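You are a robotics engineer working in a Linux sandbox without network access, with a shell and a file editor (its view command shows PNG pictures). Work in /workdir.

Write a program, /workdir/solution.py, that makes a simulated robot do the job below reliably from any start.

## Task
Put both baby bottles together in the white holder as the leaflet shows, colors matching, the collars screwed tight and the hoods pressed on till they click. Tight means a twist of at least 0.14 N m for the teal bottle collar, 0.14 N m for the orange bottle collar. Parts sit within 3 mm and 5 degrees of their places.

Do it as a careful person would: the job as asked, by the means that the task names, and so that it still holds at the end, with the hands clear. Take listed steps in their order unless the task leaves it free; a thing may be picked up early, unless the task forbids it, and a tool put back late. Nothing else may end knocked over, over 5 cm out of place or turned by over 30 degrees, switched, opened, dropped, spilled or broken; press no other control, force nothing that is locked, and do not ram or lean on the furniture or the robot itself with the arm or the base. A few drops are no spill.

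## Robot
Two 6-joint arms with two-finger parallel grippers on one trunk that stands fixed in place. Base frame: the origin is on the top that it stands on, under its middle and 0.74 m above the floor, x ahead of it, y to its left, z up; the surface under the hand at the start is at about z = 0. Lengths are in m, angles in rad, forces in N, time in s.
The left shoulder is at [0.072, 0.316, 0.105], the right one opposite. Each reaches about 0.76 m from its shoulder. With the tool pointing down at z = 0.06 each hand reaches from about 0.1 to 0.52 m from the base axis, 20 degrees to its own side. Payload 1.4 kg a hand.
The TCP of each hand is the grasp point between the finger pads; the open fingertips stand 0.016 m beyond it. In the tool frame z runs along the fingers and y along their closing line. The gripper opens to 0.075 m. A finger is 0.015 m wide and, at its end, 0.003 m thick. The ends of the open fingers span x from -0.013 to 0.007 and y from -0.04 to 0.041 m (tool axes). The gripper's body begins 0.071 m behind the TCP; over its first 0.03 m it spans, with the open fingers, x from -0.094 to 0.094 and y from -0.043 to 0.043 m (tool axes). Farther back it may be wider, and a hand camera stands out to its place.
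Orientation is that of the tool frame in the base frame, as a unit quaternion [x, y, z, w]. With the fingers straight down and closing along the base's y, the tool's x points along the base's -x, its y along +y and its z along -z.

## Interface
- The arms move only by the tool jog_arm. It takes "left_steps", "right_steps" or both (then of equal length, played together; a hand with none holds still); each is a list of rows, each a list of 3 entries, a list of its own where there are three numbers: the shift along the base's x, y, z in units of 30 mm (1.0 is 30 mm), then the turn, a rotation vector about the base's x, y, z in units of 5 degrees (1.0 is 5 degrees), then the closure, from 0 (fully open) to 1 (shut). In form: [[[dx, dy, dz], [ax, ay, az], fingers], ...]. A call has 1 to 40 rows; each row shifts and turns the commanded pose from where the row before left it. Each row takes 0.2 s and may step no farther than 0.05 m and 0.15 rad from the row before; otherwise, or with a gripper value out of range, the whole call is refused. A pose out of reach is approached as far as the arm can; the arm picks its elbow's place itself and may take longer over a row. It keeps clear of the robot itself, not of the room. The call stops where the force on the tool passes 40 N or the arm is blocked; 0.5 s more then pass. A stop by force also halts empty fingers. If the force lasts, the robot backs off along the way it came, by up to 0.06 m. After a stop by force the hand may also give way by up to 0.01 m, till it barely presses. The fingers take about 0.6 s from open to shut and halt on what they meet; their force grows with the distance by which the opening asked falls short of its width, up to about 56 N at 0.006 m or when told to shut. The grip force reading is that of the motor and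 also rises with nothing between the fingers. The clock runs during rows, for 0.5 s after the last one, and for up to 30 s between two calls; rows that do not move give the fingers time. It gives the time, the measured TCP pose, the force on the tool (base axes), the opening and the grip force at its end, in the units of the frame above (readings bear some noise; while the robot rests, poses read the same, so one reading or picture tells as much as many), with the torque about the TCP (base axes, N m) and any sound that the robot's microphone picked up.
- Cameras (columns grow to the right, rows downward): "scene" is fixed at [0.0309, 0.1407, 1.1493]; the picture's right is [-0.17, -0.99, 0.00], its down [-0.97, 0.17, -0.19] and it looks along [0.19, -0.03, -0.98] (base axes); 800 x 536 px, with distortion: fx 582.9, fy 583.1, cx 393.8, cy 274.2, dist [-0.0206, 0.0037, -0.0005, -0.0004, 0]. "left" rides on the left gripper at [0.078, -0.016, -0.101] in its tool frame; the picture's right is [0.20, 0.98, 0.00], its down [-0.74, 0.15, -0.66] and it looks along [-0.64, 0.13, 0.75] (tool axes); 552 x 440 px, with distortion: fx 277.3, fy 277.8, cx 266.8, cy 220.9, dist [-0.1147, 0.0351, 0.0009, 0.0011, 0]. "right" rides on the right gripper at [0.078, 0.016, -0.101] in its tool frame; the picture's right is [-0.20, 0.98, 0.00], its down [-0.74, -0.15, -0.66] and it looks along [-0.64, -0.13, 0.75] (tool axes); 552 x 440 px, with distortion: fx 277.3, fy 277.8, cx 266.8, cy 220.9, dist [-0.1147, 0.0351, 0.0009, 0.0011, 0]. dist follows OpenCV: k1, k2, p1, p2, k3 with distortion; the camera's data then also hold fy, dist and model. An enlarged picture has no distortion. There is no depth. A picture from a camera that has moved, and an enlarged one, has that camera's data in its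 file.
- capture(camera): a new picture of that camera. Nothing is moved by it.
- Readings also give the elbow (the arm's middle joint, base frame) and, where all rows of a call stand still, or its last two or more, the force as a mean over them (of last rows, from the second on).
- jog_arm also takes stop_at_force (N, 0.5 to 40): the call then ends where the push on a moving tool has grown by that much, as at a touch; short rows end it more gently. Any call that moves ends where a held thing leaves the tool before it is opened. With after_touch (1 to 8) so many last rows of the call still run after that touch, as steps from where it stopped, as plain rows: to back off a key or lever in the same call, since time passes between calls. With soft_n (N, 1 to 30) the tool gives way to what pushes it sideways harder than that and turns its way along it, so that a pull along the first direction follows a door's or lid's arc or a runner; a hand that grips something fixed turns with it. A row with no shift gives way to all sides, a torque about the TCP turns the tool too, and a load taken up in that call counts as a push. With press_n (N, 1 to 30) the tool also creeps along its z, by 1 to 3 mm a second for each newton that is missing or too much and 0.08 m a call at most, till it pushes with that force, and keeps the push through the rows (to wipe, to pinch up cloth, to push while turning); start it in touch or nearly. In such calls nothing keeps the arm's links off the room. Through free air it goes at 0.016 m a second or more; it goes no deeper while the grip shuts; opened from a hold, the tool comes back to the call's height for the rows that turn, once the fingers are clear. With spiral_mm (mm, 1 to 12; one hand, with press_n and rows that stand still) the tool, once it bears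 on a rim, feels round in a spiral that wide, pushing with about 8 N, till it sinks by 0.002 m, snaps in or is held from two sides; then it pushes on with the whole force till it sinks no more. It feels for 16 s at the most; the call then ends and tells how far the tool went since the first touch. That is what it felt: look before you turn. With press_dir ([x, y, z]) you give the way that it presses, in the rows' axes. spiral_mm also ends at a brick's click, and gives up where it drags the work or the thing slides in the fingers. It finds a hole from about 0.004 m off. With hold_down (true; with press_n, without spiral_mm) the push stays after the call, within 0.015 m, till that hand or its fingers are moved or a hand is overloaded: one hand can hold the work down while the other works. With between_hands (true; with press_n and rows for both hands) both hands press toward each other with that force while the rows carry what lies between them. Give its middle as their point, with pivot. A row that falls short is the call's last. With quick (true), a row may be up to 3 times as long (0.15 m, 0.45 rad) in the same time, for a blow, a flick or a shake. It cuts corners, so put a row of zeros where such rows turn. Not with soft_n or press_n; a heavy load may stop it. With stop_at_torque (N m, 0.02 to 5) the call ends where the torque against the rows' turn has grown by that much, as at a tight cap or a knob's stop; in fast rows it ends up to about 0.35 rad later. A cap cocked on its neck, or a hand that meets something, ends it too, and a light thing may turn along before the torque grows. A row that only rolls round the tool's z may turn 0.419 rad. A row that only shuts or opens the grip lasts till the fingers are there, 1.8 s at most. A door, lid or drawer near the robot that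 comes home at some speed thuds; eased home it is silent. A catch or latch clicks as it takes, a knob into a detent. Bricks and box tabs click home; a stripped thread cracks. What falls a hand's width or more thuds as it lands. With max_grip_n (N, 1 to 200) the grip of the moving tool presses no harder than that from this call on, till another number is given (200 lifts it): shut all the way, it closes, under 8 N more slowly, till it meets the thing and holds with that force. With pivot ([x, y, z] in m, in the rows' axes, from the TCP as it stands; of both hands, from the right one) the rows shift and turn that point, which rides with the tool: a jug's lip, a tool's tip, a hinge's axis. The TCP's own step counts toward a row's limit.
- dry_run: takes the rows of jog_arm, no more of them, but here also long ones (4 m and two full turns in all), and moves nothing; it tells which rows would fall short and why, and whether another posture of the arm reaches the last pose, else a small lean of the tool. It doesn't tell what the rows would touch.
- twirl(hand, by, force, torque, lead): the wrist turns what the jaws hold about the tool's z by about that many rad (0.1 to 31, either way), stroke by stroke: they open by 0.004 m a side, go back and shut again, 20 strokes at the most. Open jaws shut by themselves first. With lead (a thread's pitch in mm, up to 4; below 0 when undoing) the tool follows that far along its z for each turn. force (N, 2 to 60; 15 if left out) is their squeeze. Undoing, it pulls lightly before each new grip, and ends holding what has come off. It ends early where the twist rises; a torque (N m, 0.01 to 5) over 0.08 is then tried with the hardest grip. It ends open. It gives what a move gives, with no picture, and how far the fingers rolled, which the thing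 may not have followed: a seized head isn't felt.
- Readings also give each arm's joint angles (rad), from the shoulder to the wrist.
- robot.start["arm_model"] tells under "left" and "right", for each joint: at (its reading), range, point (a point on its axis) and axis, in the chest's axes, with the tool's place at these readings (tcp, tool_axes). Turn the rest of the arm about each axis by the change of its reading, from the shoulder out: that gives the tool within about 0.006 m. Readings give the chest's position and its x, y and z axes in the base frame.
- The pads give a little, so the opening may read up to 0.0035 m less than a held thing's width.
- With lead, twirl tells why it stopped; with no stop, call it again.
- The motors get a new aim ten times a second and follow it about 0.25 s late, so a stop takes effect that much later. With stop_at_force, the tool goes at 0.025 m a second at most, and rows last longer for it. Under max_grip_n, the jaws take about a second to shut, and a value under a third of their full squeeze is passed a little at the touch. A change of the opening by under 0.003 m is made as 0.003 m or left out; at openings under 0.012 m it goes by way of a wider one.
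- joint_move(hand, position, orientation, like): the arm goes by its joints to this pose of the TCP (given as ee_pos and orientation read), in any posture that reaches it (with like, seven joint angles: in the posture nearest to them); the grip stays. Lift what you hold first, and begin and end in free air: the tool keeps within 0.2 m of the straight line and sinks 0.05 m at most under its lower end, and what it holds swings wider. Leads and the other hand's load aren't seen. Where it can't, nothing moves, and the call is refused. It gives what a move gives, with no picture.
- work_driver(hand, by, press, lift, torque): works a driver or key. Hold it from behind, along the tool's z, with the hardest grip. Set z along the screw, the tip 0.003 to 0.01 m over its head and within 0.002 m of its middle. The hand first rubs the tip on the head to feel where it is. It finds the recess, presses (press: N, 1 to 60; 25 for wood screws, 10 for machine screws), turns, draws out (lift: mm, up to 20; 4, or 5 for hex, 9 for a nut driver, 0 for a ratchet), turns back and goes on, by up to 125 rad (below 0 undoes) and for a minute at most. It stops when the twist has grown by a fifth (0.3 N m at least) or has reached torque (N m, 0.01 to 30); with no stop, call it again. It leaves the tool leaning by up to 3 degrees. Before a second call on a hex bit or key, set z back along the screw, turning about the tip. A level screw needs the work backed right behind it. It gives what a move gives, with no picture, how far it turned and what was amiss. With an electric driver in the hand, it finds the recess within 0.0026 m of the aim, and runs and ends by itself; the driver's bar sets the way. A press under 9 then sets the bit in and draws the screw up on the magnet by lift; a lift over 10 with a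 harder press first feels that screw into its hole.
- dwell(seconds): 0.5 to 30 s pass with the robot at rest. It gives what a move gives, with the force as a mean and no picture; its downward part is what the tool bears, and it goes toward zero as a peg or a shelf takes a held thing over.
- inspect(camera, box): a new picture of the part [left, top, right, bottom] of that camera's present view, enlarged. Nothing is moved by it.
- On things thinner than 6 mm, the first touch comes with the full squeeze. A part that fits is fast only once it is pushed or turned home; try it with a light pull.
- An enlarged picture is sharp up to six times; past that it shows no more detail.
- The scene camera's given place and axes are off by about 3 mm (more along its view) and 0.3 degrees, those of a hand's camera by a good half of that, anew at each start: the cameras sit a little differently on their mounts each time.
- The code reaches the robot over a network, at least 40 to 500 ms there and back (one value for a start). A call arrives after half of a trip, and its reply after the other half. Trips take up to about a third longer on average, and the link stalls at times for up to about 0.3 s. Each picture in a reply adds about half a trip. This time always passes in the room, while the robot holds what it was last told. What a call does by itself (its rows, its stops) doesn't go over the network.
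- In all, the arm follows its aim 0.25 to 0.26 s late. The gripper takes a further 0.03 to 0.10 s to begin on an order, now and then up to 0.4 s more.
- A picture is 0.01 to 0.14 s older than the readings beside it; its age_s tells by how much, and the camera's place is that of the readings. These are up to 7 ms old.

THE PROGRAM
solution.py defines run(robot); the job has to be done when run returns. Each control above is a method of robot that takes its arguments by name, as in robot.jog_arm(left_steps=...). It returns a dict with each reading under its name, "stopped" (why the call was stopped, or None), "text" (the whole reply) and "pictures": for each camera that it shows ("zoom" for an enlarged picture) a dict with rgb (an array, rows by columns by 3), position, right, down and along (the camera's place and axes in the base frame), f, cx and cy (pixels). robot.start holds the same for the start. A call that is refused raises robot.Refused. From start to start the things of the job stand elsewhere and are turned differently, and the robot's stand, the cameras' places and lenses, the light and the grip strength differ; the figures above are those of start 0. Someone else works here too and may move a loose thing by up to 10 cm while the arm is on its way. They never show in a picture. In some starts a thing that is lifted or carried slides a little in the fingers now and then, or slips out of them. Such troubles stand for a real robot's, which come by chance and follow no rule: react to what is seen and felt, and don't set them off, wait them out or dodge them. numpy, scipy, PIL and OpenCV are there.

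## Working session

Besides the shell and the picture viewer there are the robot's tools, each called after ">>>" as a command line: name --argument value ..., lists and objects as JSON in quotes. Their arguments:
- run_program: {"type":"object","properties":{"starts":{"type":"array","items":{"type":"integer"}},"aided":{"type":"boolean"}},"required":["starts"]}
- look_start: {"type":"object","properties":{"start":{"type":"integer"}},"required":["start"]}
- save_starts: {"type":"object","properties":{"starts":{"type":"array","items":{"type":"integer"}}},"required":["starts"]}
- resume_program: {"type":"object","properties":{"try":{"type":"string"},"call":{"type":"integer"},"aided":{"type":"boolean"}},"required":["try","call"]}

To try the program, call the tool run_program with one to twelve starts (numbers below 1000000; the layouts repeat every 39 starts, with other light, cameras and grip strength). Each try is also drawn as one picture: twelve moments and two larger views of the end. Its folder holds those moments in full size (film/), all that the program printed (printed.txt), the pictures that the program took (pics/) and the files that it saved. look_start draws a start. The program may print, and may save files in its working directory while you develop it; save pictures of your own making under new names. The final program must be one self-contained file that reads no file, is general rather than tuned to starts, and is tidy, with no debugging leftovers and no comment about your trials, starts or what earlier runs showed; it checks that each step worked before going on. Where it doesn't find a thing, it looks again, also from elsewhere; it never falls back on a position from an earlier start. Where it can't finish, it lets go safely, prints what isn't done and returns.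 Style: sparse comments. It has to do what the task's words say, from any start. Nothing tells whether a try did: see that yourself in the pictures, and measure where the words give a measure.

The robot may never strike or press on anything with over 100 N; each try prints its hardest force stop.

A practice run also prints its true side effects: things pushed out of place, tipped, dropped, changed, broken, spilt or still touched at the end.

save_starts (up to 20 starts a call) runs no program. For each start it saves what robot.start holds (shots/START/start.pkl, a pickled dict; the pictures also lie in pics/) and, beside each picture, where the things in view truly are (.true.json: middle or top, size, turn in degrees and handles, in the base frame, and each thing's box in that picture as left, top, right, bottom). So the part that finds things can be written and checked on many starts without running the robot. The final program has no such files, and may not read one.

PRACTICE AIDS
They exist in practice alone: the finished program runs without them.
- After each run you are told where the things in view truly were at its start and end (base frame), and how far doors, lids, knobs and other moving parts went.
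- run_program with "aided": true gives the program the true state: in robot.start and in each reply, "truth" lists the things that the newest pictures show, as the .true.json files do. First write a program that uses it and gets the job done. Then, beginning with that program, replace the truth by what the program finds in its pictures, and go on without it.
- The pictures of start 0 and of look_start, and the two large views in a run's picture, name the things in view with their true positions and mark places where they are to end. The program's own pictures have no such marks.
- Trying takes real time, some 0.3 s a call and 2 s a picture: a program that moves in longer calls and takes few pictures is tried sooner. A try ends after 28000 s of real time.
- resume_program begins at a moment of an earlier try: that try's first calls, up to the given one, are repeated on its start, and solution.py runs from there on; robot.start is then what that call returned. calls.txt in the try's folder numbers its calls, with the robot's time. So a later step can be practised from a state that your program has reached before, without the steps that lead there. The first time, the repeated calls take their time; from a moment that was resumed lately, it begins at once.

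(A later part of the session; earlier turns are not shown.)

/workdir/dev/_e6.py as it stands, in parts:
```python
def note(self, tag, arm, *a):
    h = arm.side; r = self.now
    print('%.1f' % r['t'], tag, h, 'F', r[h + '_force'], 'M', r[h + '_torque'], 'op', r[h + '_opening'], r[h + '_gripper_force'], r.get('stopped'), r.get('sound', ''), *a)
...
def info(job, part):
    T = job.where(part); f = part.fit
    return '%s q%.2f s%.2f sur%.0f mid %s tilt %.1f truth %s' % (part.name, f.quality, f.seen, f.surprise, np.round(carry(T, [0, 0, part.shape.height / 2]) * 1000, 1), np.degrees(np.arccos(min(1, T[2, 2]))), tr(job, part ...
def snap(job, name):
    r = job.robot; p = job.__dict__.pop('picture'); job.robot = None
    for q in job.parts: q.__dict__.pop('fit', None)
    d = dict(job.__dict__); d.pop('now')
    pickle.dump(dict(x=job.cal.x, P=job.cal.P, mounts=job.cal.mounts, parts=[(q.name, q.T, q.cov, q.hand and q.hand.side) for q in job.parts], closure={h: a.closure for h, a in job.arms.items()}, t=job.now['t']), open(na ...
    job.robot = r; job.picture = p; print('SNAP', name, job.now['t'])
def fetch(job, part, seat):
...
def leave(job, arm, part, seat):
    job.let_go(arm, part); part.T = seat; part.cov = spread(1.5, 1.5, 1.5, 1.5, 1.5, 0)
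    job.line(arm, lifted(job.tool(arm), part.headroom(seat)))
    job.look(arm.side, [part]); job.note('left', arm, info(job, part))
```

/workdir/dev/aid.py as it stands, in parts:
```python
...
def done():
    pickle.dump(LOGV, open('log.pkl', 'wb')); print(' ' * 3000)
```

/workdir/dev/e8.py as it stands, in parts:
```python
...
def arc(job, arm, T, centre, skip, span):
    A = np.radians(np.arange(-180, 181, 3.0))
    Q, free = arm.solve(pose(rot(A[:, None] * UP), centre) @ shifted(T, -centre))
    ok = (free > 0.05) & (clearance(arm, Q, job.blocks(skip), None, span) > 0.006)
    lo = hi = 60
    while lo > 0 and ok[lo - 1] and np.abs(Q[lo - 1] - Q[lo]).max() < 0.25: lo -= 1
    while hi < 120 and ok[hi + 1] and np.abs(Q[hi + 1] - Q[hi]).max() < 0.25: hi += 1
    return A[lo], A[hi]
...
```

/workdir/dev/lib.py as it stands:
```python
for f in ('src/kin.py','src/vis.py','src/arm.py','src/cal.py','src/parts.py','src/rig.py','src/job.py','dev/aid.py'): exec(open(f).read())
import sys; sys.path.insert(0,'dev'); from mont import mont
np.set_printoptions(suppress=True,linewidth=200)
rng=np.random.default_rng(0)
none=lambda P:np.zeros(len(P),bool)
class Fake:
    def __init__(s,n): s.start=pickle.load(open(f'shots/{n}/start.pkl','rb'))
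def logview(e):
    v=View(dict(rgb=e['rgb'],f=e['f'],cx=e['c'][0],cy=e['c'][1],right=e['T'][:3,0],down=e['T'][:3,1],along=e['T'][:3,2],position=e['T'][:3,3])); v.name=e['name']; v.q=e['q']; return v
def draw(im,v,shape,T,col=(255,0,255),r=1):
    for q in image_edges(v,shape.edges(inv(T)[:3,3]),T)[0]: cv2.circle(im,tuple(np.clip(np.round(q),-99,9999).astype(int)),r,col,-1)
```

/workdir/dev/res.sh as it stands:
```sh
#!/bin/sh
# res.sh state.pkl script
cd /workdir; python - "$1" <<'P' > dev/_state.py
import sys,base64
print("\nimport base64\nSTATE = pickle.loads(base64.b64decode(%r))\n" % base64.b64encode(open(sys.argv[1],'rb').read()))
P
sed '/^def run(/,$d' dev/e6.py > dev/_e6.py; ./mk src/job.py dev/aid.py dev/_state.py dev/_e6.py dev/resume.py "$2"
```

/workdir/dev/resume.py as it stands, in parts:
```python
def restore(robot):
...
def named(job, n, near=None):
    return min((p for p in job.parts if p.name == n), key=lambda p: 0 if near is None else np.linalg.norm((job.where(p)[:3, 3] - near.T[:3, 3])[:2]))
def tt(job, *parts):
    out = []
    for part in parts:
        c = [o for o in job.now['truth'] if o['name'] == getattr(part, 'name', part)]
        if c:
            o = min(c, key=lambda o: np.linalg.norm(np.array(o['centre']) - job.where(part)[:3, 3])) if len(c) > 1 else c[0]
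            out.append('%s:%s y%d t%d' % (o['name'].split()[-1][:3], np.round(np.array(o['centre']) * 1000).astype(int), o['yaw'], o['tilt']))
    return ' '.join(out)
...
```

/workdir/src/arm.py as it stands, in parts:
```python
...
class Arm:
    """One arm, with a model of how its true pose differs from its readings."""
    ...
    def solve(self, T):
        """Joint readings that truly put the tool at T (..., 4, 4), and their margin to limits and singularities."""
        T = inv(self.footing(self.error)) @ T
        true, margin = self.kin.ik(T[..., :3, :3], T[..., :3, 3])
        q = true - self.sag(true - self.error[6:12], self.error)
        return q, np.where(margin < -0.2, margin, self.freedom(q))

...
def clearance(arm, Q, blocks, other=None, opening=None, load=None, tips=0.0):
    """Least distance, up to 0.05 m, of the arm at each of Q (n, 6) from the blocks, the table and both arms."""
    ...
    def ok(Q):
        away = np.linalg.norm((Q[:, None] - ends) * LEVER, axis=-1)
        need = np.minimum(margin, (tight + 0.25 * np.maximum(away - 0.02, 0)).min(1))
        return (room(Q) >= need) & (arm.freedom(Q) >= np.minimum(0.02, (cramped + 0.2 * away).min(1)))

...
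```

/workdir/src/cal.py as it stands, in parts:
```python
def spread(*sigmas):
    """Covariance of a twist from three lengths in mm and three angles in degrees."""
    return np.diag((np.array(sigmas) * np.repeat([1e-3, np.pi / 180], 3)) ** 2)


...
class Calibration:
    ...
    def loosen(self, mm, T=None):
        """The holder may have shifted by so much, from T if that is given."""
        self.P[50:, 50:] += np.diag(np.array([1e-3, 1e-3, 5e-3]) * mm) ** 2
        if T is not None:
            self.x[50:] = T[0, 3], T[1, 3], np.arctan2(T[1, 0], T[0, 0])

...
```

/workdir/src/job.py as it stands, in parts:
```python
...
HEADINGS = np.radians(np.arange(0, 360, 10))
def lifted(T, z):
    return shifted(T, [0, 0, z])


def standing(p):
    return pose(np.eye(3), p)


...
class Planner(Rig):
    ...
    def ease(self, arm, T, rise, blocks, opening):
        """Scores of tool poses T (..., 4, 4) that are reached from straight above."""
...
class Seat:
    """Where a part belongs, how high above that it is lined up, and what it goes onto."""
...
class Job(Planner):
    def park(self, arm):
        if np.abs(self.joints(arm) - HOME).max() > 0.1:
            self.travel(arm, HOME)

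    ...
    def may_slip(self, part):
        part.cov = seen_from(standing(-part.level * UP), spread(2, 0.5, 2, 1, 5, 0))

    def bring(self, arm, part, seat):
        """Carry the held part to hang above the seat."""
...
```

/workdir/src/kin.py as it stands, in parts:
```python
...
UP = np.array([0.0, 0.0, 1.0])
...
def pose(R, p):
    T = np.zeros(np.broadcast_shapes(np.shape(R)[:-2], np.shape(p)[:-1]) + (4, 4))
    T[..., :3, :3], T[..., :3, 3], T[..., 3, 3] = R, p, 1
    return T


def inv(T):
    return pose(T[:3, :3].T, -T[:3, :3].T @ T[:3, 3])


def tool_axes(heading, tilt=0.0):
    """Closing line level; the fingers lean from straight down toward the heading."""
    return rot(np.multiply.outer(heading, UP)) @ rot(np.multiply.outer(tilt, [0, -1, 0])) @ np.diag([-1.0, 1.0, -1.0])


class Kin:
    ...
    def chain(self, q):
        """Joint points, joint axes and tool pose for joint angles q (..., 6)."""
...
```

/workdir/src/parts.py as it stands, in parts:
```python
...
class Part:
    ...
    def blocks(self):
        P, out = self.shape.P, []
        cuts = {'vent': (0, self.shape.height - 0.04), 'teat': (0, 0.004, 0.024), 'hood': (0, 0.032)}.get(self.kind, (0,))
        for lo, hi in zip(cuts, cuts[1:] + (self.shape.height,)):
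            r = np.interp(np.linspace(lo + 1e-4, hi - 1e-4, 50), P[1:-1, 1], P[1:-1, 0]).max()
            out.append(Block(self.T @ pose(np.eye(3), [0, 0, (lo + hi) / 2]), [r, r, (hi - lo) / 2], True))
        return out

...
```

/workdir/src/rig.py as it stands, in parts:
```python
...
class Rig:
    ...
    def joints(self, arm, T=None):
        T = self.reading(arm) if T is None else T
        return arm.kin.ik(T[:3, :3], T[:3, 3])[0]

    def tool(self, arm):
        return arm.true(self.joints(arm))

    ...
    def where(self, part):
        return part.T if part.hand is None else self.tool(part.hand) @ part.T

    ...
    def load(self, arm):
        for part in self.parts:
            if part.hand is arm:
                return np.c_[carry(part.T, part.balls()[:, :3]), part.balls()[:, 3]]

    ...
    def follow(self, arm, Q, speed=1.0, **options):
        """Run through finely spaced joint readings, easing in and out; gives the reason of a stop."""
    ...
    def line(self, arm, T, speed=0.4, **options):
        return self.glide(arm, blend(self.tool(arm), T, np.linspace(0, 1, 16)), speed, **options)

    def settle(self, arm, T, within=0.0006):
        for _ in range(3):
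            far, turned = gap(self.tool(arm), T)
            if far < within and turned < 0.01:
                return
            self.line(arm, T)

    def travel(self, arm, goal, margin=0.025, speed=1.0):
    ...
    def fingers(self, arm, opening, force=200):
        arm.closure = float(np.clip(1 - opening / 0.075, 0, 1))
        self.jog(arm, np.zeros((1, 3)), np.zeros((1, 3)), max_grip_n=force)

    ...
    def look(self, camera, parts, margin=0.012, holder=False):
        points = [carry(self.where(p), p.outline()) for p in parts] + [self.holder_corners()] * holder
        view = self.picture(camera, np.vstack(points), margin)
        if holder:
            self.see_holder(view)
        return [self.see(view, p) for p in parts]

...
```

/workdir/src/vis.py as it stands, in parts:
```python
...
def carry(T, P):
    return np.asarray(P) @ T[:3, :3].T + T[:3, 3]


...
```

```bash
cd /workdir && cat > dev/e9.py <<'E'
def extra(job):
    return [l for l in job.now['text'].split('\n') if not l.startswith(('left', 'right', 'chest', 't:'))]
def longest(ok, Q):
    n=len(ok); best=(0,0)
    link=ok & np.roll(ok,-1) & (np.abs(np.roll(Q,-1,0)-Q).max(1)<0.35)
    for i in range(n):
        if link[i] and not link[i-1]:
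            k=0
            while link[(i+k)%n] and k<n: k+=1
            best=max(best,(k,i))
    return best
def screw(job, arm, c, b, v, t, lean, strokes):
    rim = b.T[2, 3] + b.shape.height
    mid = np.r_[c.T[:2, 3], rim]
    A = np.radians(np.arange(0, 360, 5))
    def at(a, z):
        R = tool_axes(a, lean); return pose(R, mid + np.multiply.outer(z + 0.007, UP) - 0.006 * R[..., 2])
    Q, free = arm.solve(at(A, 0 * A - 0.007)); ok = free > 0.05
    ok[ok] = clearance(arm, Q[ok], job.blocks([b, v, t, c]), None, 0.075) > 0.008
    k, i = longest(ok, Q); lo, hi = A[i], A[i] + np.radians(5 * k); print('arc', lo, hi)
    job.fingers(arm, 0.075)
    job.travel(arm, arm.solve(at(hi, 0.045))[0]); job.look(arm.side, [c, b], holder=True); print(info(job, c))
    mid = np.r_[c.T[:2, 3], rim]
    job.line(arm, at(hi, 0.005)); job.line(arm, at(hi, -0.005), 0.2); job.settle(arm, at(hi, -0.005), 0.001)
    now = [hi, -0.005]
    def go(a, z, speed=0.6, **k):
        u = np.linspace(0, 1, 24); Q = arm.solve(at(now[0] + (a - now[0]) * u, now[1] + (z - now[1]) * u))[0]
        now[:] = a, z
        return job.follow(arm, Q, speed, **k)
    st = lambda tag: job.note(tag, arm, np.round((job.tool(arm)[:3, 3] - at(*now)[:3, 3]) * 1000, 1), tt(job, c, b), extra(job) or '')
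    total = 0
    for k in range(strokes):
        z = -0.005 - min(total / 6.28 * 0.003, 0.006)
        job.fingers(arm, 0, 40); go(hi, z - 0.010, 0.2); st('press')
        go((hi + lo) / 2, z - 0.010); st('half')
        total += hi - lo
        go(lo, z - 0.010); st('turn %.1f' % total)
        go(lo, z); job.fingers(arm, 0.075); st('open')
        if job.now[arm.side + '_torque'][2] > 0.45: break
        go(hi, z, 0.9)
def run(robot):
    job = restore(robot)
    try:
        b = named(job, 'short baby bottle'); v = named(job, 'short vent tube'); t = named(job, 'wide teat', b); c = named(job, 'orange bottle collar')
        seat = lambda: standing(carry(b.T, [0, 0, b.shape.height]) + 0.006 * UP)
        S = Seat(seat(), 0.05, [b, v, t])
        arm = fetch(job, c, S)
        turn = job.bring(arm, c, S); job.may_slip(c)
        job.look(arm.side, [c, t, b])
        mid = np.r_[t.T[:2, 3], 0.096]
        goal = lambda z: pose(turn, mid + z * UP) @ inv(c.T)
        for z in (0.04, 0.02, 0.010, 0.002):
            job.line(arm, goal(z), 0.2); job.note('down', arm, tt(job, c, t, b))
        leave(job, arm, c, standing(mid - 0.005 * UP)); job.park(arm); snap(job, 'on')
        arm = job.arms['right']
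        screw(job, arm, c, b, v, t, np.radians(20), 12)
    finally:
        job.look(arm.side, [c, t, b]); done()
E
dev/res.sh runs/012_start15/teats.pkl dev/e9.py
```

```text
(no output)
```

>>> resume_program --try "runs/012_start15" --call 200 --aided true

```text
start 15: the program ran to its end; ended at 593 s after 122 calls; force stops 0; side effects: none; picture: runs/017_start15/film.png
truly, at the start (base frame, m): bottle holder middle [0.303, -0.139, 0.016], turned -4.0 degrees; tall baby bottle middle [0.216, 0.207, 0.07], turned 51.0 degrees; long vent tube middle [0.613, 0.223, 0.013], turned -155.0 degrees; wide teat middle [0.159, -0.005, 0.019], turned -171.0 degrees; short baby bottle middle [0.29, -0.019, 0.045], turned -38.0 degrees; short vent tube middle [0.341, 0.317, 0.013], turned 117.0 degrees; wide teat middle [0.271, 0.114, 0.019], turned 171.0 degrees; teal bottle collar middle [0.299, -0.387, 0.01], turned -17.0 degrees; teal bottle hood middle [0.436, -0.323, 0.024], turned -49.0 degrees; orange bottle collar middle [0.116, -0.152, 0.01], turned -176.0 degrees; orange bottle hood middle [0.4, -0.428, 0.024], turned 2.0 degrees; drying stand middle [0.41, 0.135, 0.023], turned -90.0 degrees; leaflet middle [0.603, -0.1, 0.133], turned -90.0 degrees; blue button rim middle [0.245, -0.64, 0.012], turned -90.0 degrees; orange button rim middle [0.385, -0.71, 0.012], turned -90.0 degrees; red button rim middle [0.315, -0.71, 0.012], turned -90.0 degrees
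truly, at the end (base frame, m): bottle holder middle [0.305, -0.137, 0.016], turned -4.0 degrees; tall baby bottle middle [0.252, -0.135, 0.076], turned -13.0 degrees; long vent tube middle [0.253, -0.136, 0.087], turned 40.0 degrees; wide teat middle [0.255, -0.144, 0.172], turned -129.0 degrees; short baby bottle middle [0.357, -0.139, 0.051], turned 69.0 degrees; short vent tube middle [0.357, -0.139, 0.062], turned 29.0 degrees; wide teat middle [0.357, -0.139, 0.118], turned -122.0 degrees; teal bottle collar middle [0.299, -0.387, 0.01], turned -17.0 degrees; orange bottle collar middle [0.357, -0.139, 0.095], turned -98.0 degrees; orange bottle hood middle [0.4, -0.428, 0.024], turned 2.0 degrees; leaflet middle [0.603, -0.1, 0.133], turned -90.0 degrees; drying stand middle [0.41, 0.135, 0.023], turned -90.0 degrees
```

```bash
cd /workdir && ./pr 017 200 | tail -n +5 | sed 's/ right / /; s/op //'
```

```text
367.4 down left F [3.3, -4.1, 2.6] M [-0.02, 0.08, 0.03] 0.0548 17.5 col:[ 356 -139 147] y-95 t0 tea:[ 357 -140 118] y-159 t0 bot:[ 356 -142 51] y-22 t0
369.1 down left F [3.6, -5.8, 1.7] M [0.04, 0.04, 0.01] 0.0548 17.1 col:[ 355 -140 128] y-95 t1 tea:[ 357 -140 118] y-159 t0 bot:[ 356 -142 51] y-22 t0
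370.7 down left F [2.0, -3.6, 0.7] M [0.03, -0.02, -0.05] 0.0548 17.8 col:[ 355 -140 115] y-95 t1 tea:[ 357 -140 118] y-159 t0 bot:[ 356 -142 51] y-22 t0
371.6 down left F [2.5, -3.3, 0.5] M [-0.03, -0.03, -0.03] 0.0548 17.8 col:[ 355 -140 112] y-95 t1 tea:[ 357 -140 118] y-159 t0 bot:[ 356 -142 51] y-22 t0
375.9 left left F [-1.8, 2.9, -0.8] M [-0.03, 0.02, -0.01] 0.0748 0.1 orange collar q0.20 s0.83 sur2 mid [ 356.1 -142. 101. ] tilt 0.0 truth ([0.357, -0.145, 0.105], 20)
SNAP on 382.2
arc 0.5235987755982988 2.0943951023931953
orange collar q0.67 s0.90 sur7 mid [ 355.7 -141.6 102.9] tilt 3.6 truth ([0.357, -0.145, 0.105], 20)
399.4 press F [1.9, 0.0, 11.9] M [-0.06, 0.1, -0.03] 0.0552 38.4 [-0.4 0.2 4.9] col:[ 358 -144 101] y-119 t20 bot:[ 357 -142 51] y-21 t0 
402.8 half F [0.7, -0.2, 8.4] M [-0.13, 0.11, 0.06] 0.0552 38.6 [0.2 1.5 2.3] col:[ 355 -143 98] y-162 t17 bot:[ 356 -141 51] y-26 t0 
406.2 turn 1.6 F [-2.5, -1.6, 4.9] M [-0.01, 0.12, 0.05] 0.0552 39.0 [1.3 0.6 1.7] col:[ 355 -142 97] y155 t10 bot:[ 356 -141 51] y-28 t0 
408.4 open F [1.5, 0.8, 1.0] M [-0.01, 0.02, 0.01] 0.075 0.1 [ 0.5 -1.1 -0.5] col:[ 354 -142 101] y161 t0 bot:[ 354 -142 51] y-31 t0 
415.7 press F [-0.2, -0.8, 19.6] M [-0.2, 0.14, -0.01] 0.0538 34.5 [-1.2 -1.6 7. ] col:[ 354 -141 101] y162 t0 bot:[ 354 -141 51] y-30 t0 
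419.0 half F [-1.4, -2.5, 17.7] M [-0.16, 0.14, 0.01] 0.0536 34.5 [-1.9 -0.8 6.9] col:[ 356 -140 101] y118 t1 bot:[ 355 -141 51] y-31 t1 
422.4 turn 3.1 F [-5.3, -1.4, 14.4] M [-0.24, -0.04, -0.01] 0.0536 35.0 [-0.7 -1.8 6.6] col:[ 357 -141 100] y74 t1 bot:[ 356 -141 51] y-31 t1 
424.5 open F [0.1, 0.2, 0.7] M [-0.03, 0.04, 0.0] 0.0748 0.1 [-0.1 -1.3 -0.8] col:[ 355 -141 100] y73 t0 bot:[ 355 -141 51] y-32 t0 
431.8 press F [-0.9, -0.9, 20.4] M [-0.16, 0.0, 0.0] 0.0536 38.8 [ 0.3 -1.2 7. ] col:[ 356 -141 100] y73 t1 bot:[ 356 -141 51] y-32 t1 
435.2 half F [-1.8, -2.9, 18.7] M [-0.16, 0.03, 0.1] 0.0536 39.1 [-0.2 0. 7. ] col:[ 357 -140 100] y28 t1 bot:[ 357 -141 51] y-32 t1 
438.5 turn 4.7 F [-6.3, -1.6, 20.8] M [-0.38, 0.07, 0.04] 0.0536 38.9 [ 0.3 -1.9 6.1] col:[ 358 -142 100] y-16 t1 bot:[ 357 -141 51] y-33 t1 
440.7 open F [-2.4, -1.9, -0.5] M [-0.01, -0.04, 0.05] 0.0748 0.1 [ 1.3 -0.9 -0.8] col:[ 355 -141 100] y-16 t0 bot:[ 355 -141 51] y-33 t0 
448.0 press F [0.2, -1.1, 20.9] M [-0.24, 0.17, -0.02] 0.0536 35.9 [-0.2 -1.3 7.8] col:[ 356 -141 99] y-17 t0 bot:[ 356 -141 51] y-33 t0 
451.3 half F [-2.6, -2.1, 21.6] M [-0.29, 0.15, 0.04] 0.0536 35.3 [-0.6 -1.5 7.4] col:[ 357 -141 99] y-61 t1 bot:[ 356 -141 51] y-34 t1 
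454.7 turn 6.3 F [-4.1, -3.0, 21.3] M [-0.37, 0.09, 0.05] 0.0536 36.1 [-0.7 -2.3 6.6] col:[ 358 -141 99] y-106 t1 bot:[ 357 -141 51] y-34 t1 
456.8 open F [-2.1, -1.3, -1.4] M [0.0, 0.0, 0.04] 0.0744 0.1 [ 1.1 -1. -0.2] col:[ 356 -141 99] y-106 t0 bot:[ 356 -141 51] y-34 t0 
464.1 press F [-0.6, -0.6, 21.9] M [-0.33, 0.29, -0.03] 0.0536 39.4 [ 0.3 -1.6 7.9] col:[ 356 -141 99] y-106 t0 bot:[ 356 -141 51] y-34 t0 
467.5 half F [-2.2, -2.6, 22.3] M [-0.32, 0.19, -0.01] 0.0534 38.9 [-0.7 -0.9 7. ] col:[ 357 -141 98] y-151 t0 bot:[ 357 -141 51] y-35 t0 
470.8 turn 7.9 F [-3.8, -1.9, 22.7] M [-0.43, 0.27, 0.04] 0.0534 38.9 [-0.4 -2.4 6.9] col:[ 358 -141 98] y165 t1 bot:[ 357 -141 51] y-35 t0 
472.9 open F [2.0, 0.6, 0.8] M [0.01, 0.06, 0.05] 0.075 0.1 [ 1.8 -1.6 -0.8] col:[ 357 -141 98] y164 t0 bot:[ 357 -141 51] y-35 t0 
480.2 press F [0.7, 0.4, 19.7] M [-0.19, 0.24, -0.02] 0.0536 39.9 [ 1. -1.4 7.4] col:[ 357 -141 98] y164 t0 bot:[ 357 -141 51] y-35 t0 
483.6 half F [-3.5, -3.0, 17.4] M [-0.26, 0.18, 0.07] 0.0536 39.9 [-0.1 -1.4 7.1] col:[ 357 -141 98] y120 t0 bot:[ 357 -141 51] y-36 t0 
486.9 turn 9.4 F [-1.9, -1.6, 20.3] M [-0.39, 0.32, 0.03] 0.0536 40.0 [-0.7 -2. 6.6] col:[ 358 -141 97] y75 t0 bot:[ 358 -141 51] y-37 t0 
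489.1 open F [-0.4, 0.9, 0.1] M [-0.06, -0.01, 0.01] 0.075 0.1 [ 1.1 -2. 0.1] col:[ 357 -141 97] y75 t0 bot:[ 357 -141 51] y-37 t0 
496.4 press F [-1.5, -0.3, 21.6] M [-0.22, 0.18, -0.04] 0.0534 39.6 [ 1.3 -1.6 7.3] col:[ 357 -141 97] y75 t0 bot:[ 357 -141 51] y-37 t0 
499.8 half F [-4.0, -3.3, 20.1] M [-0.26, -0.05, 0.1] 0.0534 39.8 [ 1.1 -1.1 7.3] col:[ 358 -141 97] y30 t1 bot:[ 358 -141 51] y-38 t1 
503.2 turn 11.0 F [-5.4, -2.2, 20.6] M [-0.45, 0.11, 0.05] 0.0536 40.1 [ 1.2 -2.3 6.8] col:[ 359 -141 97] y-14 t1 bot:[ 358 -141 51] y-38 t1 
505.3 open F [-1.4, -0.8, -0.8] M [-0.02, 0.0, 0.05] 0.075 0.1 [ 2.6 -1.4 -0.3] col:[ 357 -141 97] y-14 t0 bot:[ 357 -141 51] y-38 t0 
513.0 press F [0.0, -0.2, 21.1] M [-0.4, 0.42, 0.05] 0.0534 39.1 [ 0.7 -0.7 7.9] col:[ 357 -141 97] y-15 t0 bot:[ 357 -141 51] y-38 t0 
516.4 half F [-5.3, -3.4, 21.7] M [-0.14, 0.02, 0.04] 0.0534 39.8 [ 0.7 -1.2 6.6] col:[ 358 -140 96] y-59 t0 bot:[ 358 -140 51] y-39 t0 
519.7 turn 12.6 F [-3.5, -1.7, 22.1] M [-0.41, 0.08, 0.08] 0.0534 39.9 [ 0.4 -2.2 7. ] col:[ 358 -141 96] y-104 t1 bot:[ 358 -141 51] y-40 t1 
522.2 open F [0.2, -0.2, 1.8] M [-0.02, 0.02, 0.04] 0.075 0.1 [ 1.6 -1.3 -0.9] col:[ 357 -141 96] y-104 t0 bot:[ 357 -141 51] y-40 t0 
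529.5 press F [-1.1, -2.3, 21.1] M [-0.06, -0.09, -0.06] 0.0536 38.6 [ 2.3 -1.2 7.6] col:[ 358 -140 96] y-104 t1 bot:[ 357 -140 51] y-40 t1 
532.9 half F [-5.2, -2.4, 20.0] M [-0.2, -0.13, 0.05] 0.0536 39.1 [ 1.2 -1.5 7. ] col:[ 359 -140 96] y-149 t1 bot:[ 358 -140 51] y-41 t1 
536.3 turn 14.1 F [-5.9, -1.0, 18.7] M [-0.47, 0.08, 0.2] 0.0536 38.4 [ 1.1 -3.4 6.9] col:[ 360 -142 96] y168 t2 bot:[ 359 -141 51] y-42 t2 
538.4 open F [-2.1, -1.4, -0.2] M [-0.05, 0.03, 0.07] 0.075 0.2 [ 2.2 -2.6 -0.9] col:[ 357 -140 95] y167 t0 bot:[ 357 -140 51] y-43 t0 
545.7 press F [-0.4, -1.2, 16.1] M [-0.1, 0.13, 0.0] 0.0536 39.1 [ 2.3 -1. 6.7] col:[ 358 -140 95] y167 t0 bot:[ 357 -140 51] y-43 t0 
549.0 half F [-2.6, -1.8, 20.1] M [-0.26, 0.06, 0.38] 0.0536 38.8 [-0.1 -2.3 6.3] col:[ 358 -140 95] y124 t1 bot:[ 357 -140 51] y-68 t1 
552.4 turn 15.7 F [-4.5, -1.6, 21.2] M [-0.4, 0.17, 0.38] 0.0536 39.1 [-0.6 -3.1 6.1] col:[ 358 -140 95] y81 t1 bot:[ 358 -140 51] y-112 t1 
554.5 open F [-1.9, 0.0, -0.6] M [0.02, 0.01, 0.04] 0.0748 0.1 [ 4.1 -0.7 -0.6] col:[ 357 -140 95] y78 t0 bot:[ 357 -140 51] y-114 t0 
561.8 press F [0.6, -0.9, 19.6] M [-0.23, 0.22, 0.02] 0.0538 39.0 [ 2.8 -2.3 6. ] col:[ 357 -140 95] y78 t0 bot:[ 357 -140 51] y-115 t0 
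565.2 half F [-2.2, -1.9, 17.8] M [-0.16, 0.03, 0.32] 0.0538 39.2 [-0.1 -2.5 6.7] col:[ 357 -140 95] y35 t1 bot:[ 357 -140 51] y-157 t1 
568.5 turn 17.3 F [-4.8, -2.4, 20.1] M [-0.25, 0.08, 0.37] 0.0538 39.1 [-0.5 -2.8 6.2] col:[ 359 -140 95] y-9 t1 bot:[ 358 -140 51] y159 t1 
570.6 open F [0.4, 1.1, 0.4] M [-0.02, 0.06, 0.05] 0.0748 0.0 [ 3.1 -1.2 -0.6] col:[ 357 -140 95] y-11 t0 bot:[ 357 -140 51] y157 t0 
577.9 press F [-0.1, -1.9, 18.0] M [-0.04, 0.04, -0.01] 0.0542 36.7 [ 3.5 -1.6 7. ] col:[ 358 -140 95] y-10 t1 bot:[ 358 -140 51] y158 t0 
581.3 half F [-4.3, -3.7, 22.2] M [-0.18, 0.09, 0.34] 0.0542 36.5 [-0.2 -2.5 6.8] col:[ 357 -140 95] y-53 t1 bot:[ 356 -140 51] y115 t1 
584.7 turn 18.8 F [-5.8, -1.8, 22.8] M [-0.39, 0.03, 0.37] 0.0542 37.1 [-0.4 -3. 6.7] col:[ 359 -140 95] y-96 t1 bot:[ 358 -139 51] y71 t1 
586.8 open F [-1.1, 0.2, 0.4] M [0.0, 0.06, 0.04] 0.075 0.0 [ 4.4 -2.4 -0.7] col:[ 357 -139 95] y-98 t0 bot:[ 357 -139 51] y69 t0 
```

```bash
cd /workdir
tail -3 runs/017*/calls.txt; cat > /tmp/k.py <<'E'
exec(open('dev/lib.py').read())
def jac(arm,q):
    P,A,R,p=arm.kin.chain(q); return np.vstack([np.cross(A,p-P).T,A.T])
for side,h,lean in(('right',2.09,20),('right',1.3,20),('right',.52,20),('left',-1.0,40),('left',-.5,40),('left',-1.5,40)):
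    a=Arm(side); q,f=a.solve(pose(tool_axes(h,np.radians(lean)),[.356,-.142,.1])); J=jac(a,q)
    for K in([80,80,80,10,10,10],[80,80,80,40,10,15],[200,200,200,40,40,40],[300,300,300,100,50,50]):
        C=J@np.diag(1/np.array(K,float))@J.T; print(side,h,round(f,2),K,np.round(C[:3,2]*1000,2),'held N/mm',round(np.linalg.inv(C)[2,2]/1000,2),round(np.linalg.inv(C[:3,:3])[2,2]/1000,2))
E
python /tmp/k.py
```

```text
320 591.0 s jog_arm
321 592.3 s dwell
322 592.6 s inspectTraceback (most recent call last):
  File "/tmp/k.py", line 7, in <module>
    C=J@np.diag(1/np.array(K,float))@J.T; print(side,h,round(f,2),K,np.round(C[:3,2]*1000,2),'held N/mm',round(np.linalg.inv(C)[2,2]/1000,2),round(np.linalg.inv(C[:3,:3])[2,2]/1000,2))
                                                       ~~~~~^^^^^
TypeError: type numpy.ndarray doesn't define __round__ method
```

```bash
cd /workdir && sed -i 's/round(f,2)/np.round(f,2)/' /tmp/k.py; python /tmp/k.py
```

```text
right 2.09 0.24 [80, 80, 80, 10, 10, 10] [0.67 0.63 2.11] held N/mm 1.31 0.51
right 2.09 0.24 [80, 80, 80, 40, 10, 15] [0.62 0.61 2.11] held N/mm 1.77 0.55
right 2.09 0.24 [200, 200, 200, 40, 40, 40] [0.28 0.21 0.84] held N/mm 3.5 1.29
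right 2.09 0.24 [300, 300, 300, 100, 50, 50] [0.18 0.15 0.56] held N/mm 5.86 2.0
right 1.3 0.54 [80, 80, 80, 10, 10, 10] [1.48 0.95 2.43] held N/mm 1.24 0.51
right 1.3 0.54 [80, 80, 80, 40, 10, 15] [0.92 0.67 2.34] held N/mm 1.71 0.56
right 1.3 0.54 [200, 200, 200, 40, 40, 40] [0.49 0.3  0.95] held N/mm 3.34 1.3
right 1.3 0.54 [300, 300, 300, 100, 50, 50] [0.28 0.18 0.63] held N/mm 5.63 2.02
right 0.52 0.67 [80, 80, 80, 10, 10, 10] [1.85 1.   2.62] held N/mm 1.22 0.51
right 0.52 0.67 [80, 80, 80, 40, 10, 15] [1.1  0.6  2.46] held N/mm 1.69 0.56
right 0.52 0.67 [200, 200, 200, 40, 40, 40] [0.59 0.32 1.02] held N/mm 3.28 1.31
right 0.52 0.67 [300, 300, 300, 100, 50, 50] [0.33 0.18 0.66] held N/mm 5.55 2.04
left -1.0 0.8 [80, 80, 80, 10, 10, 10] [ 2.   -3.02  6.87] held N/mm 1.3 0.24
left -1.0 0.8 [80, 80, 80, 40, 10, 15] [ 0.87 -1.35  5.6 ] held N/mm 1.75 0.25
left -1.0 0.8 [200, 200, 200, 40, 40, 40] [ 0.58 -0.87  2.49] held N/mm 3.47 0.61
left -1.0 0.8 [300, 300, 300, 100, 50, 50] [ 0.28 -0.43  1.55] held N/mm 5.81 0.92
left -0.5 0.69 [80, 80, 80, 10, 10, 10] [ 2.01 -2.56  6.42] held N/mm 1.53 0.24
left -0.5 0.69 [80, 80, 80, 40, 10, 15] [ 1.11 -0.98  5.43] held N/mm 2.02 0.24
left -0.5 0.69 [200, 200, 200, 40, 40, 40] [ 0.57 -0.75  2.36] held N/mm 4.07 0.6
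left -0.5 0.69 [300, 300, 300, 100, 50, 50] [ 0.31 -0.35  1.49] held N/mm 6.76 0.9
left -1.5 0.67 [80, 80, 80, 10, 10, 10] [ 1.52 -2.79  6.35] held N/mm 1.57 0.23
left -1.5 0.67 [80, 80, 80, 40, 10, 15] [ 0.41 -1.4   5.4 ] held N/mm 2.07 0.24
left -1.5 0.67 [200, 200, 200, 40, 40, 40] [ 0.46 -0.8   2.33] held N/mm 4.18 0.59
left -1.5 0.67 [300, 300, 300, 100, 50, 50] [ 0.19 -0.42  1.48] held N/mm 6.93 0.9
```

```bash
cd /workdir && cat > dev/e10.py <<'E'
def extra(job):
    return [l for l in job.now['text'].split('\n') if not l.startswith(('left', 'right', 'chest', 't:'))]
def jac(arm, q):
    P, A, R, p = arm.kin.chain(q); return np.vstack([np.cross(A, p - P).T, A.T])
DATA = []
def push(job, arm, watch, forces, K=np.array([200, 200, 200, 40, 40, 40.])):
    q0 = job.joints(arm); last = q0; p0 = job.tool(arm)
    DATA.append((arm.side, q0, q0, job.now[arm.side + '_force'], job.now[arm.side + '_torque']))
    for F in forces:
        q = q0 - F * jac(arm, q0)[2] / K
        job.follow(arm, np.array([last, q]), 0.2); last = q
        job.note('F%d' % F, arm, np.round((job.tool(arm) - p0)[:3, 3] * 1000, 1), tt(job, *watch), extra(job) or '', [k for k in job.now if 'sound' in k or 'heard' in k])
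        DATA.append((arm.side, q, job.joints(arm), job.now[arm.side + '_force'], job.now[arm.side + '_torque']))
def run(robot):
    job = restore(robot)
    try:
        b = named(job, 'short baby bottle'); v = named(job, 'short vent tube'); t = named(job, 'wide teat', b); c = named(job, 'orange bottle collar'); h = named(job, 'orange bottle hood')
        arm = job.arms['right']; arm.closure = 0.0; job.cal.loosen(2)
        c.T = standing([.357, -.139, .085]); c.cov = spread(2, 2, 2, 1, 1, 0)
        job.line(arm, lifted(job.tool(arm), 0.05)); job.look(arm.side, [c], holder=True); print(info(job, c))
        mid = np.r_[c.T[:2, 3], 0.0955]
        S = Seat(standing(mid), 0.055, [b, v, t, c])
        arm = fetch(job, h, S)
        turn = job.bring(arm, h, S); job.may_slip(h)
        job.look(arm.side, [h, c]); job.note('hover', arm, info(job, h), info(job, c))
        mid = np.r_[c.T[:2, 3], 0.0955]
        goal = lambda z: pose(turn, mid + z * UP) @ inv(h.T)
        for z in (0.04, 0.02, 0.010, 0.004):
            job.line(arm, goal(z), 0.2); job.note('down', arm, round(job.where(h)[2, 3] * 1000 - 95.5, 1), tt(job, h, c, b))
        job.look(arm.side, [h, c])
        job.fingers(arm, 0, 25); job.note('grip', arm)
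        push(job, arm, [h, c], [4, 8, 12, 16, 20, 25, 30, 35, 20, 10, 0])
        leave(job, arm, h, standing(mid))
        job.fingers(arm, 0, 30)
        for lean in (30,):
            A = HEADINGS; R = tool_axes(A, np.radians(lean)); T = pose(R, mid + 0.048 * UP - R @ [0.007, 0, 0.016])
            sc = job.ease(arm, lifted(T, 0.003), 0.03, job.blocks([h, t]), 0.0); T = T[np.argmax(sc)]; print(sc.max())
            job.travel(arm, arm.solve(lifted(T, 0.025))[0]); job.line(arm, lifted(T, 0.002), 0.2); job.settle(arm, lifted(T, 0.002), 0.001)
            push(job, arm, [h, c], [4, 8, 12, 16, 20, 25, 30, 35, 20, 10, 0])
            job.line(arm, lifted(T, 0.04))
    finally:
        pickle.dump(DATA, open('push.pkl', 'wb')); job.look(arm.side, [h, c]); done()
E
dev/res.sh runs/017_start15/on.pkl dev/e10.py
```

```text
(no output)
```

>>> resume_program --try "runs/017_start15" --call 322 --aided true

```text
start 15: the program ran to its end; ended at 681 s after 62 calls; force stops 0; side effects: none; picture: runs/018_start15/film.png
truly, at the start (base frame, m): bottle holder middle [0.303, -0.139, 0.016], turned -4.0 degrees; tall baby bottle middle [0.216, 0.207, 0.07], turned 51.0 degrees; long vent tube middle [0.613, 0.223, 0.013], turned -155.0 degrees; wide teat middle [0.159, -0.005, 0.019], turned -171.0 degrees; short baby bottle middle [0.29, -0.019, 0.045], turned -38.0 degrees; short vent tube middle [0.341, 0.317, 0.013], turned 117.0 degrees; wide teat middle [0.271, 0.114, 0.019], turned 171.0 degrees; teal bottle collar middle [0.299, -0.387, 0.01], turned -17.0 degrees; teal bottle hood middle [0.436, -0.323, 0.024], turned -49.0 degrees; orange bottle collar middle [0.116, -0.152, 0.01], turned -176.0 degrees; orange bottle hood middle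 [0.4, -0.428, 0.024], turned 2.0 degrees; drying stand middle [0.41, 0.135, 0.023], turned -90.0 degrees; leaflet middle [0.603, -0.1, 0.133], turned -90.0 degrees; blue button rim middle [0.245, -0.64, 0.012], turned -90.0 degrees; orange button rim middle [0.385, -0.71, 0.012], turned -90.0 degrees; red button rim middle [0.315, -0.71, 0.012], turned -90.0 degrees
truly, at the end (base frame, m): bottle holder middle [0.306, -0.137, 0.016], turned -4.0 degrees; tall baby bottle middle [0.252, -0.135, 0.076], turned -13.0 degrees; long vent tube middle [0.253, -0.135, 0.087], turned 40.0 degrees; wide teat middle [0.255, -0.144, 0.172], turned -129.0 degrees; short baby bottle middle [0.356, -0.142, 0.051], turned 69.0 degrees; teal bottle collar middle [0.299, -0.387, 0.01], turned -17.0 degrees; teal bottle hood middle [0.436, -0.323, 0.024], turned -49.0 degrees; orange bottle collar middle [0.356, -0.142, 0.095], turned -99.0 degrees; orange bottle hood middle [0.356, -0.142, 0.12], turned -4.0 degrees; leaflet middle [0.603, -0.1, 0.133], turned -90.0 degrees; drying stand middle [0.41, 0.135, 0.023], turned -90.0 degrees
```

```bash
cd /workdir && ./pr 018 220 | sed 's/ right / /; s/op //'
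```

```text
orange collar q0.81 s0.63 sur1 mid [ 356.7 -137.7 93.5] tilt 0.8 truth ([0.357, -0.139, 0.095], 0)
PLAN orange hood 29.999999999999996 False
613.9 grip F [-0.7, -0.5, -0.5] M [0.0, 0.0, 0.01] 0.0522 8.9 [-0.1 -0.1 0.2 -0.1 -0.1 0. ]
 orange hood q0.80 s1.00 sur0 mid [ 400. -429. 86.4] tilt 0.2 truth ([0.4, -0.43, 0.086], 0)
617.3 held F [-1.0, -1.1, -1.5] M [0.0, -0.03, 0.04] 0.052 8.2 orange hood q0.75 s0.82 sur9 mid [ 404.2 -427. 83.4] tilt 2.4 truth ([0.4, -0.43, 0.086], 0) [ 4. -1. 25.4 0.3 -152.3 0.6]
623.5 hover F [0.3, 0.0, 0.5] M [0.0, -0.03, 0.0] 0.052 8.3 orange hood q0.80 s0.80 sur1 mid [ 355.3 -140.2 176.5] tilt 5.2 truth ([0.353, -0.142, 0.179], 2) orange collar q0.61 s0.66 sur1 mid [ 357.2 -138.2 93.
626.0 down F [-1.1, 0.1, 0.1] M [0.02, 0.04, -0.01] 0.052 7.9 40.1 hoo:[ 356 -138 162] y2 t7 col:[ 357 -139 95] y-98 t0 bot:[ 357 -139 51] y69 t0
628.2 down F [1.0, -0.6, -0.3] M [0.03, 0.0, 0.01] 0.0554 12.5 20.8 hoo:[ 354 -139 143] y2 t8 col:[ 357 -139 95] y-98 t0 bot:[ 357 -139 51] y69 t0
629.8 down F [1.2, 0.1, 3.8] M [-0.05, 0.05, -0.05] 0.0554 12.5 9.6 hoo:[ 356 -138 132] y2 t7 col:[ 358 -139 95] y-98 t1 bot:[ 357 -139 51] y69 t1
630.8 down F [0.0, -0.2, 2.9] M [0.01, 0.0, 0.01] 0.0554 11.7 5.0 hoo:[ 354 -139 128] y1 t4 col:[ 359 -138 96] y-98 t2 bot:[ 358 -139 52] y69 t2
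634.1 grip F [-1.5, -1.3, -0.1] M [0.01, -0.05, -0.02] 0.055 23.6 
635.1 F4 F [1.9, 1.0, 3.8] M [-0.01, 0.08, -0.02] 0.055 23.9 [-1. -0.4 -3.5] hoo:[ 353 -140 122] y0 t3 col:[ 355 -140 96] y-97 t1 []
636.0 F8 F [1.3, 0.8, 7.4] M [-0.07, 0.13, 0.01] 0.055 24.1 [-0.5 -0. -4.8] hoo:[ 354 -140 121] y0 t2 col:[ 355 -140 95] y-97 t1 []
637.0 F12 F [1.7, -0.2, 12.1] M [0.01, 0.16, 0.01] 0.0548 24.0 [ 0.1 0.3 -5.9] hoo:[ 355 -139 121] y0 t1 col:[ 356 -139 95] y-97 t1 []
638.0 F16 F [0.2, -0.5, 17.6] M [-0.02, 0.12, 0.01] 0.0548 24.1 [ 0.1 0.8 -6.8] hoo:[ 356 -139 121] y0 t1 col:[ 357 -139 95] y-97 t0 []
638.9 F20 F [-0.9, -0.9, 18.7] M [-0.04, 0.05, -0.04] 0.0548 23.7 [ 0.8 0.5 -8.7] hoo:[ 357 -139 121] y0 t0 col:[ 357 -139 95] y-97 t0 []
640.5 F25 F [-1.0, -1.8, 20.7] M [-0.1, 0.05, 0.02] 0.0548 22.0 [ 0.2 -0.2 -13.4] hoo:[ 358 -139 121] y-1 t0 col:[ 357 -139 95] y-97 t0 []
642.1 F30 F [-1.6, -2.1, 24.4] M [-0.07, -0.07, -0.04] 0.0546 21.7 [ -0.6 -0.9 -16.4] hoo:[ 358 -139 121] y-2 t1 col:[ 357 -139 95] y-97 t0 []
644.1 F35 F [-2.3, -0.4, 23.3] M [-0.05, -0.07, 0.02] 0.0542 25.0 [ -0.8 -2.1 -20.1] hoo:[ 358 -139 120] y-3 t0 col:[ 357 -139 95] y-98 t0 ['heard: snap'] ['heard']
646.1 F20 F [1.2, 0.2, 10.8] M [0.04, -0.05, 0.08] 0.0542 25.2 [ 1.1 0.4 -13. ] hoo:[ 357 -139 120] y-4 t0 col:[ 357 -139 95] y-98 t0 ['heard']
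647.9 F10 F [0.6, -0.2, -2.8] M [0.07, -0.19, -0.03] 0.0542 25.1 [ 0.3 -1.6 -9.5] hoo:[ 355 -141 122] y-4 t0 col:[ 355 -141 97] y-98 t0 ['heard']
649.6 F0 F [1.7, 0.9, -0.8] M [-0.03, -0.04, -0.01] 0.0542 25.3 [ 0.3 -1.6 -1.9] hoo:[ 355 -141 129] y-4 t1 col:[ 355 -142 104] y-98 t1 ['heard']
654.3 left F [-1.3, -0.5, -0.8] M [0.01, -0.06, -0.01] 0.075 0.0 orange hood q0.58 s1.00 sur7 mid [ 355.7 -141.7 119.6] tilt 1.6 truth ([0.356, -0.142, 0.12], 0)
1.115974453409004
663.4 F4 F [-2.1, -0.2, -1.4] M [0.06, -0.03, -0.01] 0.0 28.8 [-2.9 -0.9 -4.2] hoo:[ 356 -142 120] y-4 t0 col:[ 356 -142 95] y-98 t0 ['heard']
664.4 F8 F [2.3, 0.4, 7.8] M [-0.06, 0.06, 0.06] 0.0 28.5 [-1.9 -1.4 -5.1] hoo:[ 357 -141 120] y-4 t1 col:[ 357 -141 95] y-98 t0 ['heard']
665.5 F12 F [-3.3, -2.7, 9.2] M [-0.02, 0.06, 0.03] 0.0 28.8 [-0.4 -0. -6. ] hoo:[ 359 -140 120] y-4 t1 col:[ 358 -141 95] y-98 t1 ['heard']
666.4 F16 F [-2.0, -1.4, 15.3] M [-0.12, 0.1, -0.03] 0.0 28.7 [ 1.9 1.8 -6.5] hoo:[ 361 -139 121] y-4 t3 col:[ 360 -139 96] y-98 t3 ['heard']
667.4 F20 F [-3.0, -1.1, 16.0] M [-0.12, 0.02, 0.07] 0.0 28.7 [ 4.1 3.3 -8.7] hoo:[ 364 -137 121] y-4 t4 col:[ 362 -138 96] y-98 t4 ['heard']
668.9 F25 F [-3.2, -1.2, 20.3] M [-0.04, -0.01, -0.01] 0.0 28.5 [ 3.5 2.2 -12.1] hoo:[ 364 -137 121] y-4 t4 col:[ 362 -138 96] y-98 t4 ['heard']
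670.5 F30 F [-6.0, -3.4, 27.3] M [-0.1, 0.05, -0.05] 0.0 28.8 [ 3.9 1.9 -14.1] hoo:[ 365 -136 121] y-4 t5 col:[ 363 -138 96] y-98 t4 ['heard']
672.1 F35 F [-3.6, -2.7, 32.5] M [-0.12, 0.08, -0.03] 0.0 28.4 [ 6.2 4.3 -14.9] hoo:[ 367 -135 122] y-4 t6 col:[ 365 -136 97] y-98 t6 ['heard']
674.0 F20 F [-2.1, -1.0, 15.7] M [-0.01, -0.01, -0.05] 0.0 29.1 [11.2 6.6 -6.9] hoo:[ 370 -133 122] y-4 t9 col:[ 367 -135 97] y-98 t9 ['heard']
675.8 F10 F [-1.4, -1.4, 5.1] M [0.01, 0.02, -0.01] 0.0 28.8 [ 1.8 0.7 -5. ] hoo:[ 360 -139 121] y-4 t3 col:[ 359 -140 96] y-98 t3 ['heard']
677.5 F0 F [2.5, 1.0, 1.1] M [-0.04, 0.03, -0.02] 0.0 28.3 [-0.1 -0.1 0. ] hoo:[ 356 -142 120] y-4 t0 col:[ 356 -142 95] y-99 t0 ['heard']
```

```bash
cd /workdir && cat > /tmp/k.py <<'E'
exec(open('dev/lib.py').read())
def jac(arm,q):
    P,A,R,p=arm.kin.chain(q); return np.vstack([np.cross(A,p-P).T,A.T])
D=pickle.load(open('runs/018_start15/push.pkl','rb')); a=Arm('right')
for s,qc,q,F,M in D:
    tau=jac(a,q).T@np.r_[F,M]; print(np.round((q-qc)*1000,1),np.round(tau,2),np.round(q,2) if q is qc else '')
for seg in(D[:12],D[12:]):
    X=np.array([q-qc for s,qc,q,F,M in seg]); Y=np.array([jac(a,q).T@np.r_[F,M] for s,qc,q,F,M in seg])
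    print([np.round(np.polyfit(X[:,j],Y[:,j],1),2).tolist() for j in range(6)])
E
python /tmp/k.py
```

```text
[0. 0. 0. 0. 0. 0.] [-0.15 -0.07  0.44  0.41  0.09  0.  ] [ 0.49 -0.02  1.85  0.85  1.47 -0.17]
[ 1.5  3.3 -4.8 -3.   1.4 -0.3] [-0.05 -1.07 -1.65 -0.68 -0.04  0.02] 
[  1.1  -4.5  -3.8 -20.4  -1.1  -0.7] [ 0.03 -2.15 -2.58 -0.7  -0.08  0.  ] 
[  0.1 -10.1  -6.3 -34.1  -4.   -1.1] [-0.33 -3.65 -4.07 -1.   -0.02 -0.  ] 
[  1.4 -12.3 -13.8 -40.3  -5.    0.1] [-0.17 -5.44 -5.47 -1.03 -0.11  0.01] 
[  0.4 -14.4 -17.6 -51.4  -5.1  -3.1] [-0.15 -5.87 -5.57 -0.87 -0.08  0.05] 
[ -0.1 -18.8 -11.8 -70.8  -5.2  -3.4] [-0.34 -6.46 -6.01 -0.82  0.05 -0.05] 
[ -1.4 -11.6 -26.5 -67.1  -8.1  -5.9] [-0.38 -7.72 -6.99 -0.9   0.06 -0.01] 
[ -5.6 -10.4 -31.4 -75.6 -11.6  -4.9] [ 0.28 -7.35 -6.63 -0.82 -0.28  0.02] 
[ -0.3  -1.6 -15.7 -53.6  -4.6  -1.2] [-0.06 -3.47 -3.75 -1.01 -0.07 -0.09] 
[ -2.4   4.7  -3.4 -26.1   1.2  -4.2] [-0.19  0.69  0.57 -0.13  0.14 -0.03] 
[-3.5  6.2 -0.3  3.4  0.8 -5.5] [-0.03  0.28 -0.23 -0.42  0.06 -0.03] 
[0. 0. 0. 0. 0. 0.] [ 0.02  0.45  1.11  0.7  -0.03 -0.02] [ 0.5  -0.1   1.8   0.85  1.54  0.01]
[ 2.9 -0.1 -2.6  1.2  1.7  1.6] [ 0.29  0.27  0.81  0.51 -0.17  0.06] 
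[  0.3  -8.2  -3.4 -17.4   0.6  -1.2] [-0.21 -2.27 -3.05 -1.15  0.08 -0.08] 
[  0.9  -9.7 -10.7 -34.2  -0.9  -0.1] [-0.21 -3.15 -2.28  0.13  0.05 -0.04] 
[  3.3 -16.9 -10.9 -62.7   0.7   1. ] [-0.11 -4.96 -4.71 -0.81  0.03  0.01] 
[  4.8 -17.4 -13.4 -86.9   2.7   4. ] [ 0.26 -5.34 -4.88 -0.8  -0.12 -0.07] 
[  0.9 -21.7 -15.  -99.9  -2.9   0.1] [ 0.18 -6.78 -6.35 -1.19 -0.15  0.04] 
[  -3.3  -23.   -24.1 -111.3   -8.4    1.9] [-0.04 -9.17 -7.93 -0.94 -0.08  0.05] 
[   0.2  -26.8  -31.3 -137.8   -7.7    2.9] [ -0.22 -10.79 -10.26  -2.01  -0.01   0.02] 
[   0.2  -11.   -17.3 -116.3   -3.4    1.6] [ 0.01 -5.39 -5.13 -1.13 -0.07  0.06] 
[ -0.6  -5.1  -9.5 -36.9  -1.    0.1] [-0.19 -1.76 -1.38 -0.06  0.05  0.  ] 
[ 0.8  1.4 -2.1  2.9  2.3  2. ] [-0.15 -0.12 -0.86 -0.66  0.09 -0.01] 
[[-38.34, -0.16], [330.8, -1.61], [233.57, -0.86], [9.54, -0.32], [17.64, 0.04], [1.78, -0.0]]
[[43.54, -0.07], [369.31, 0.17], [345.7, 0.3], [11.87, 0.07], [3.68, -0.02], [6.98, -0.01]]
```

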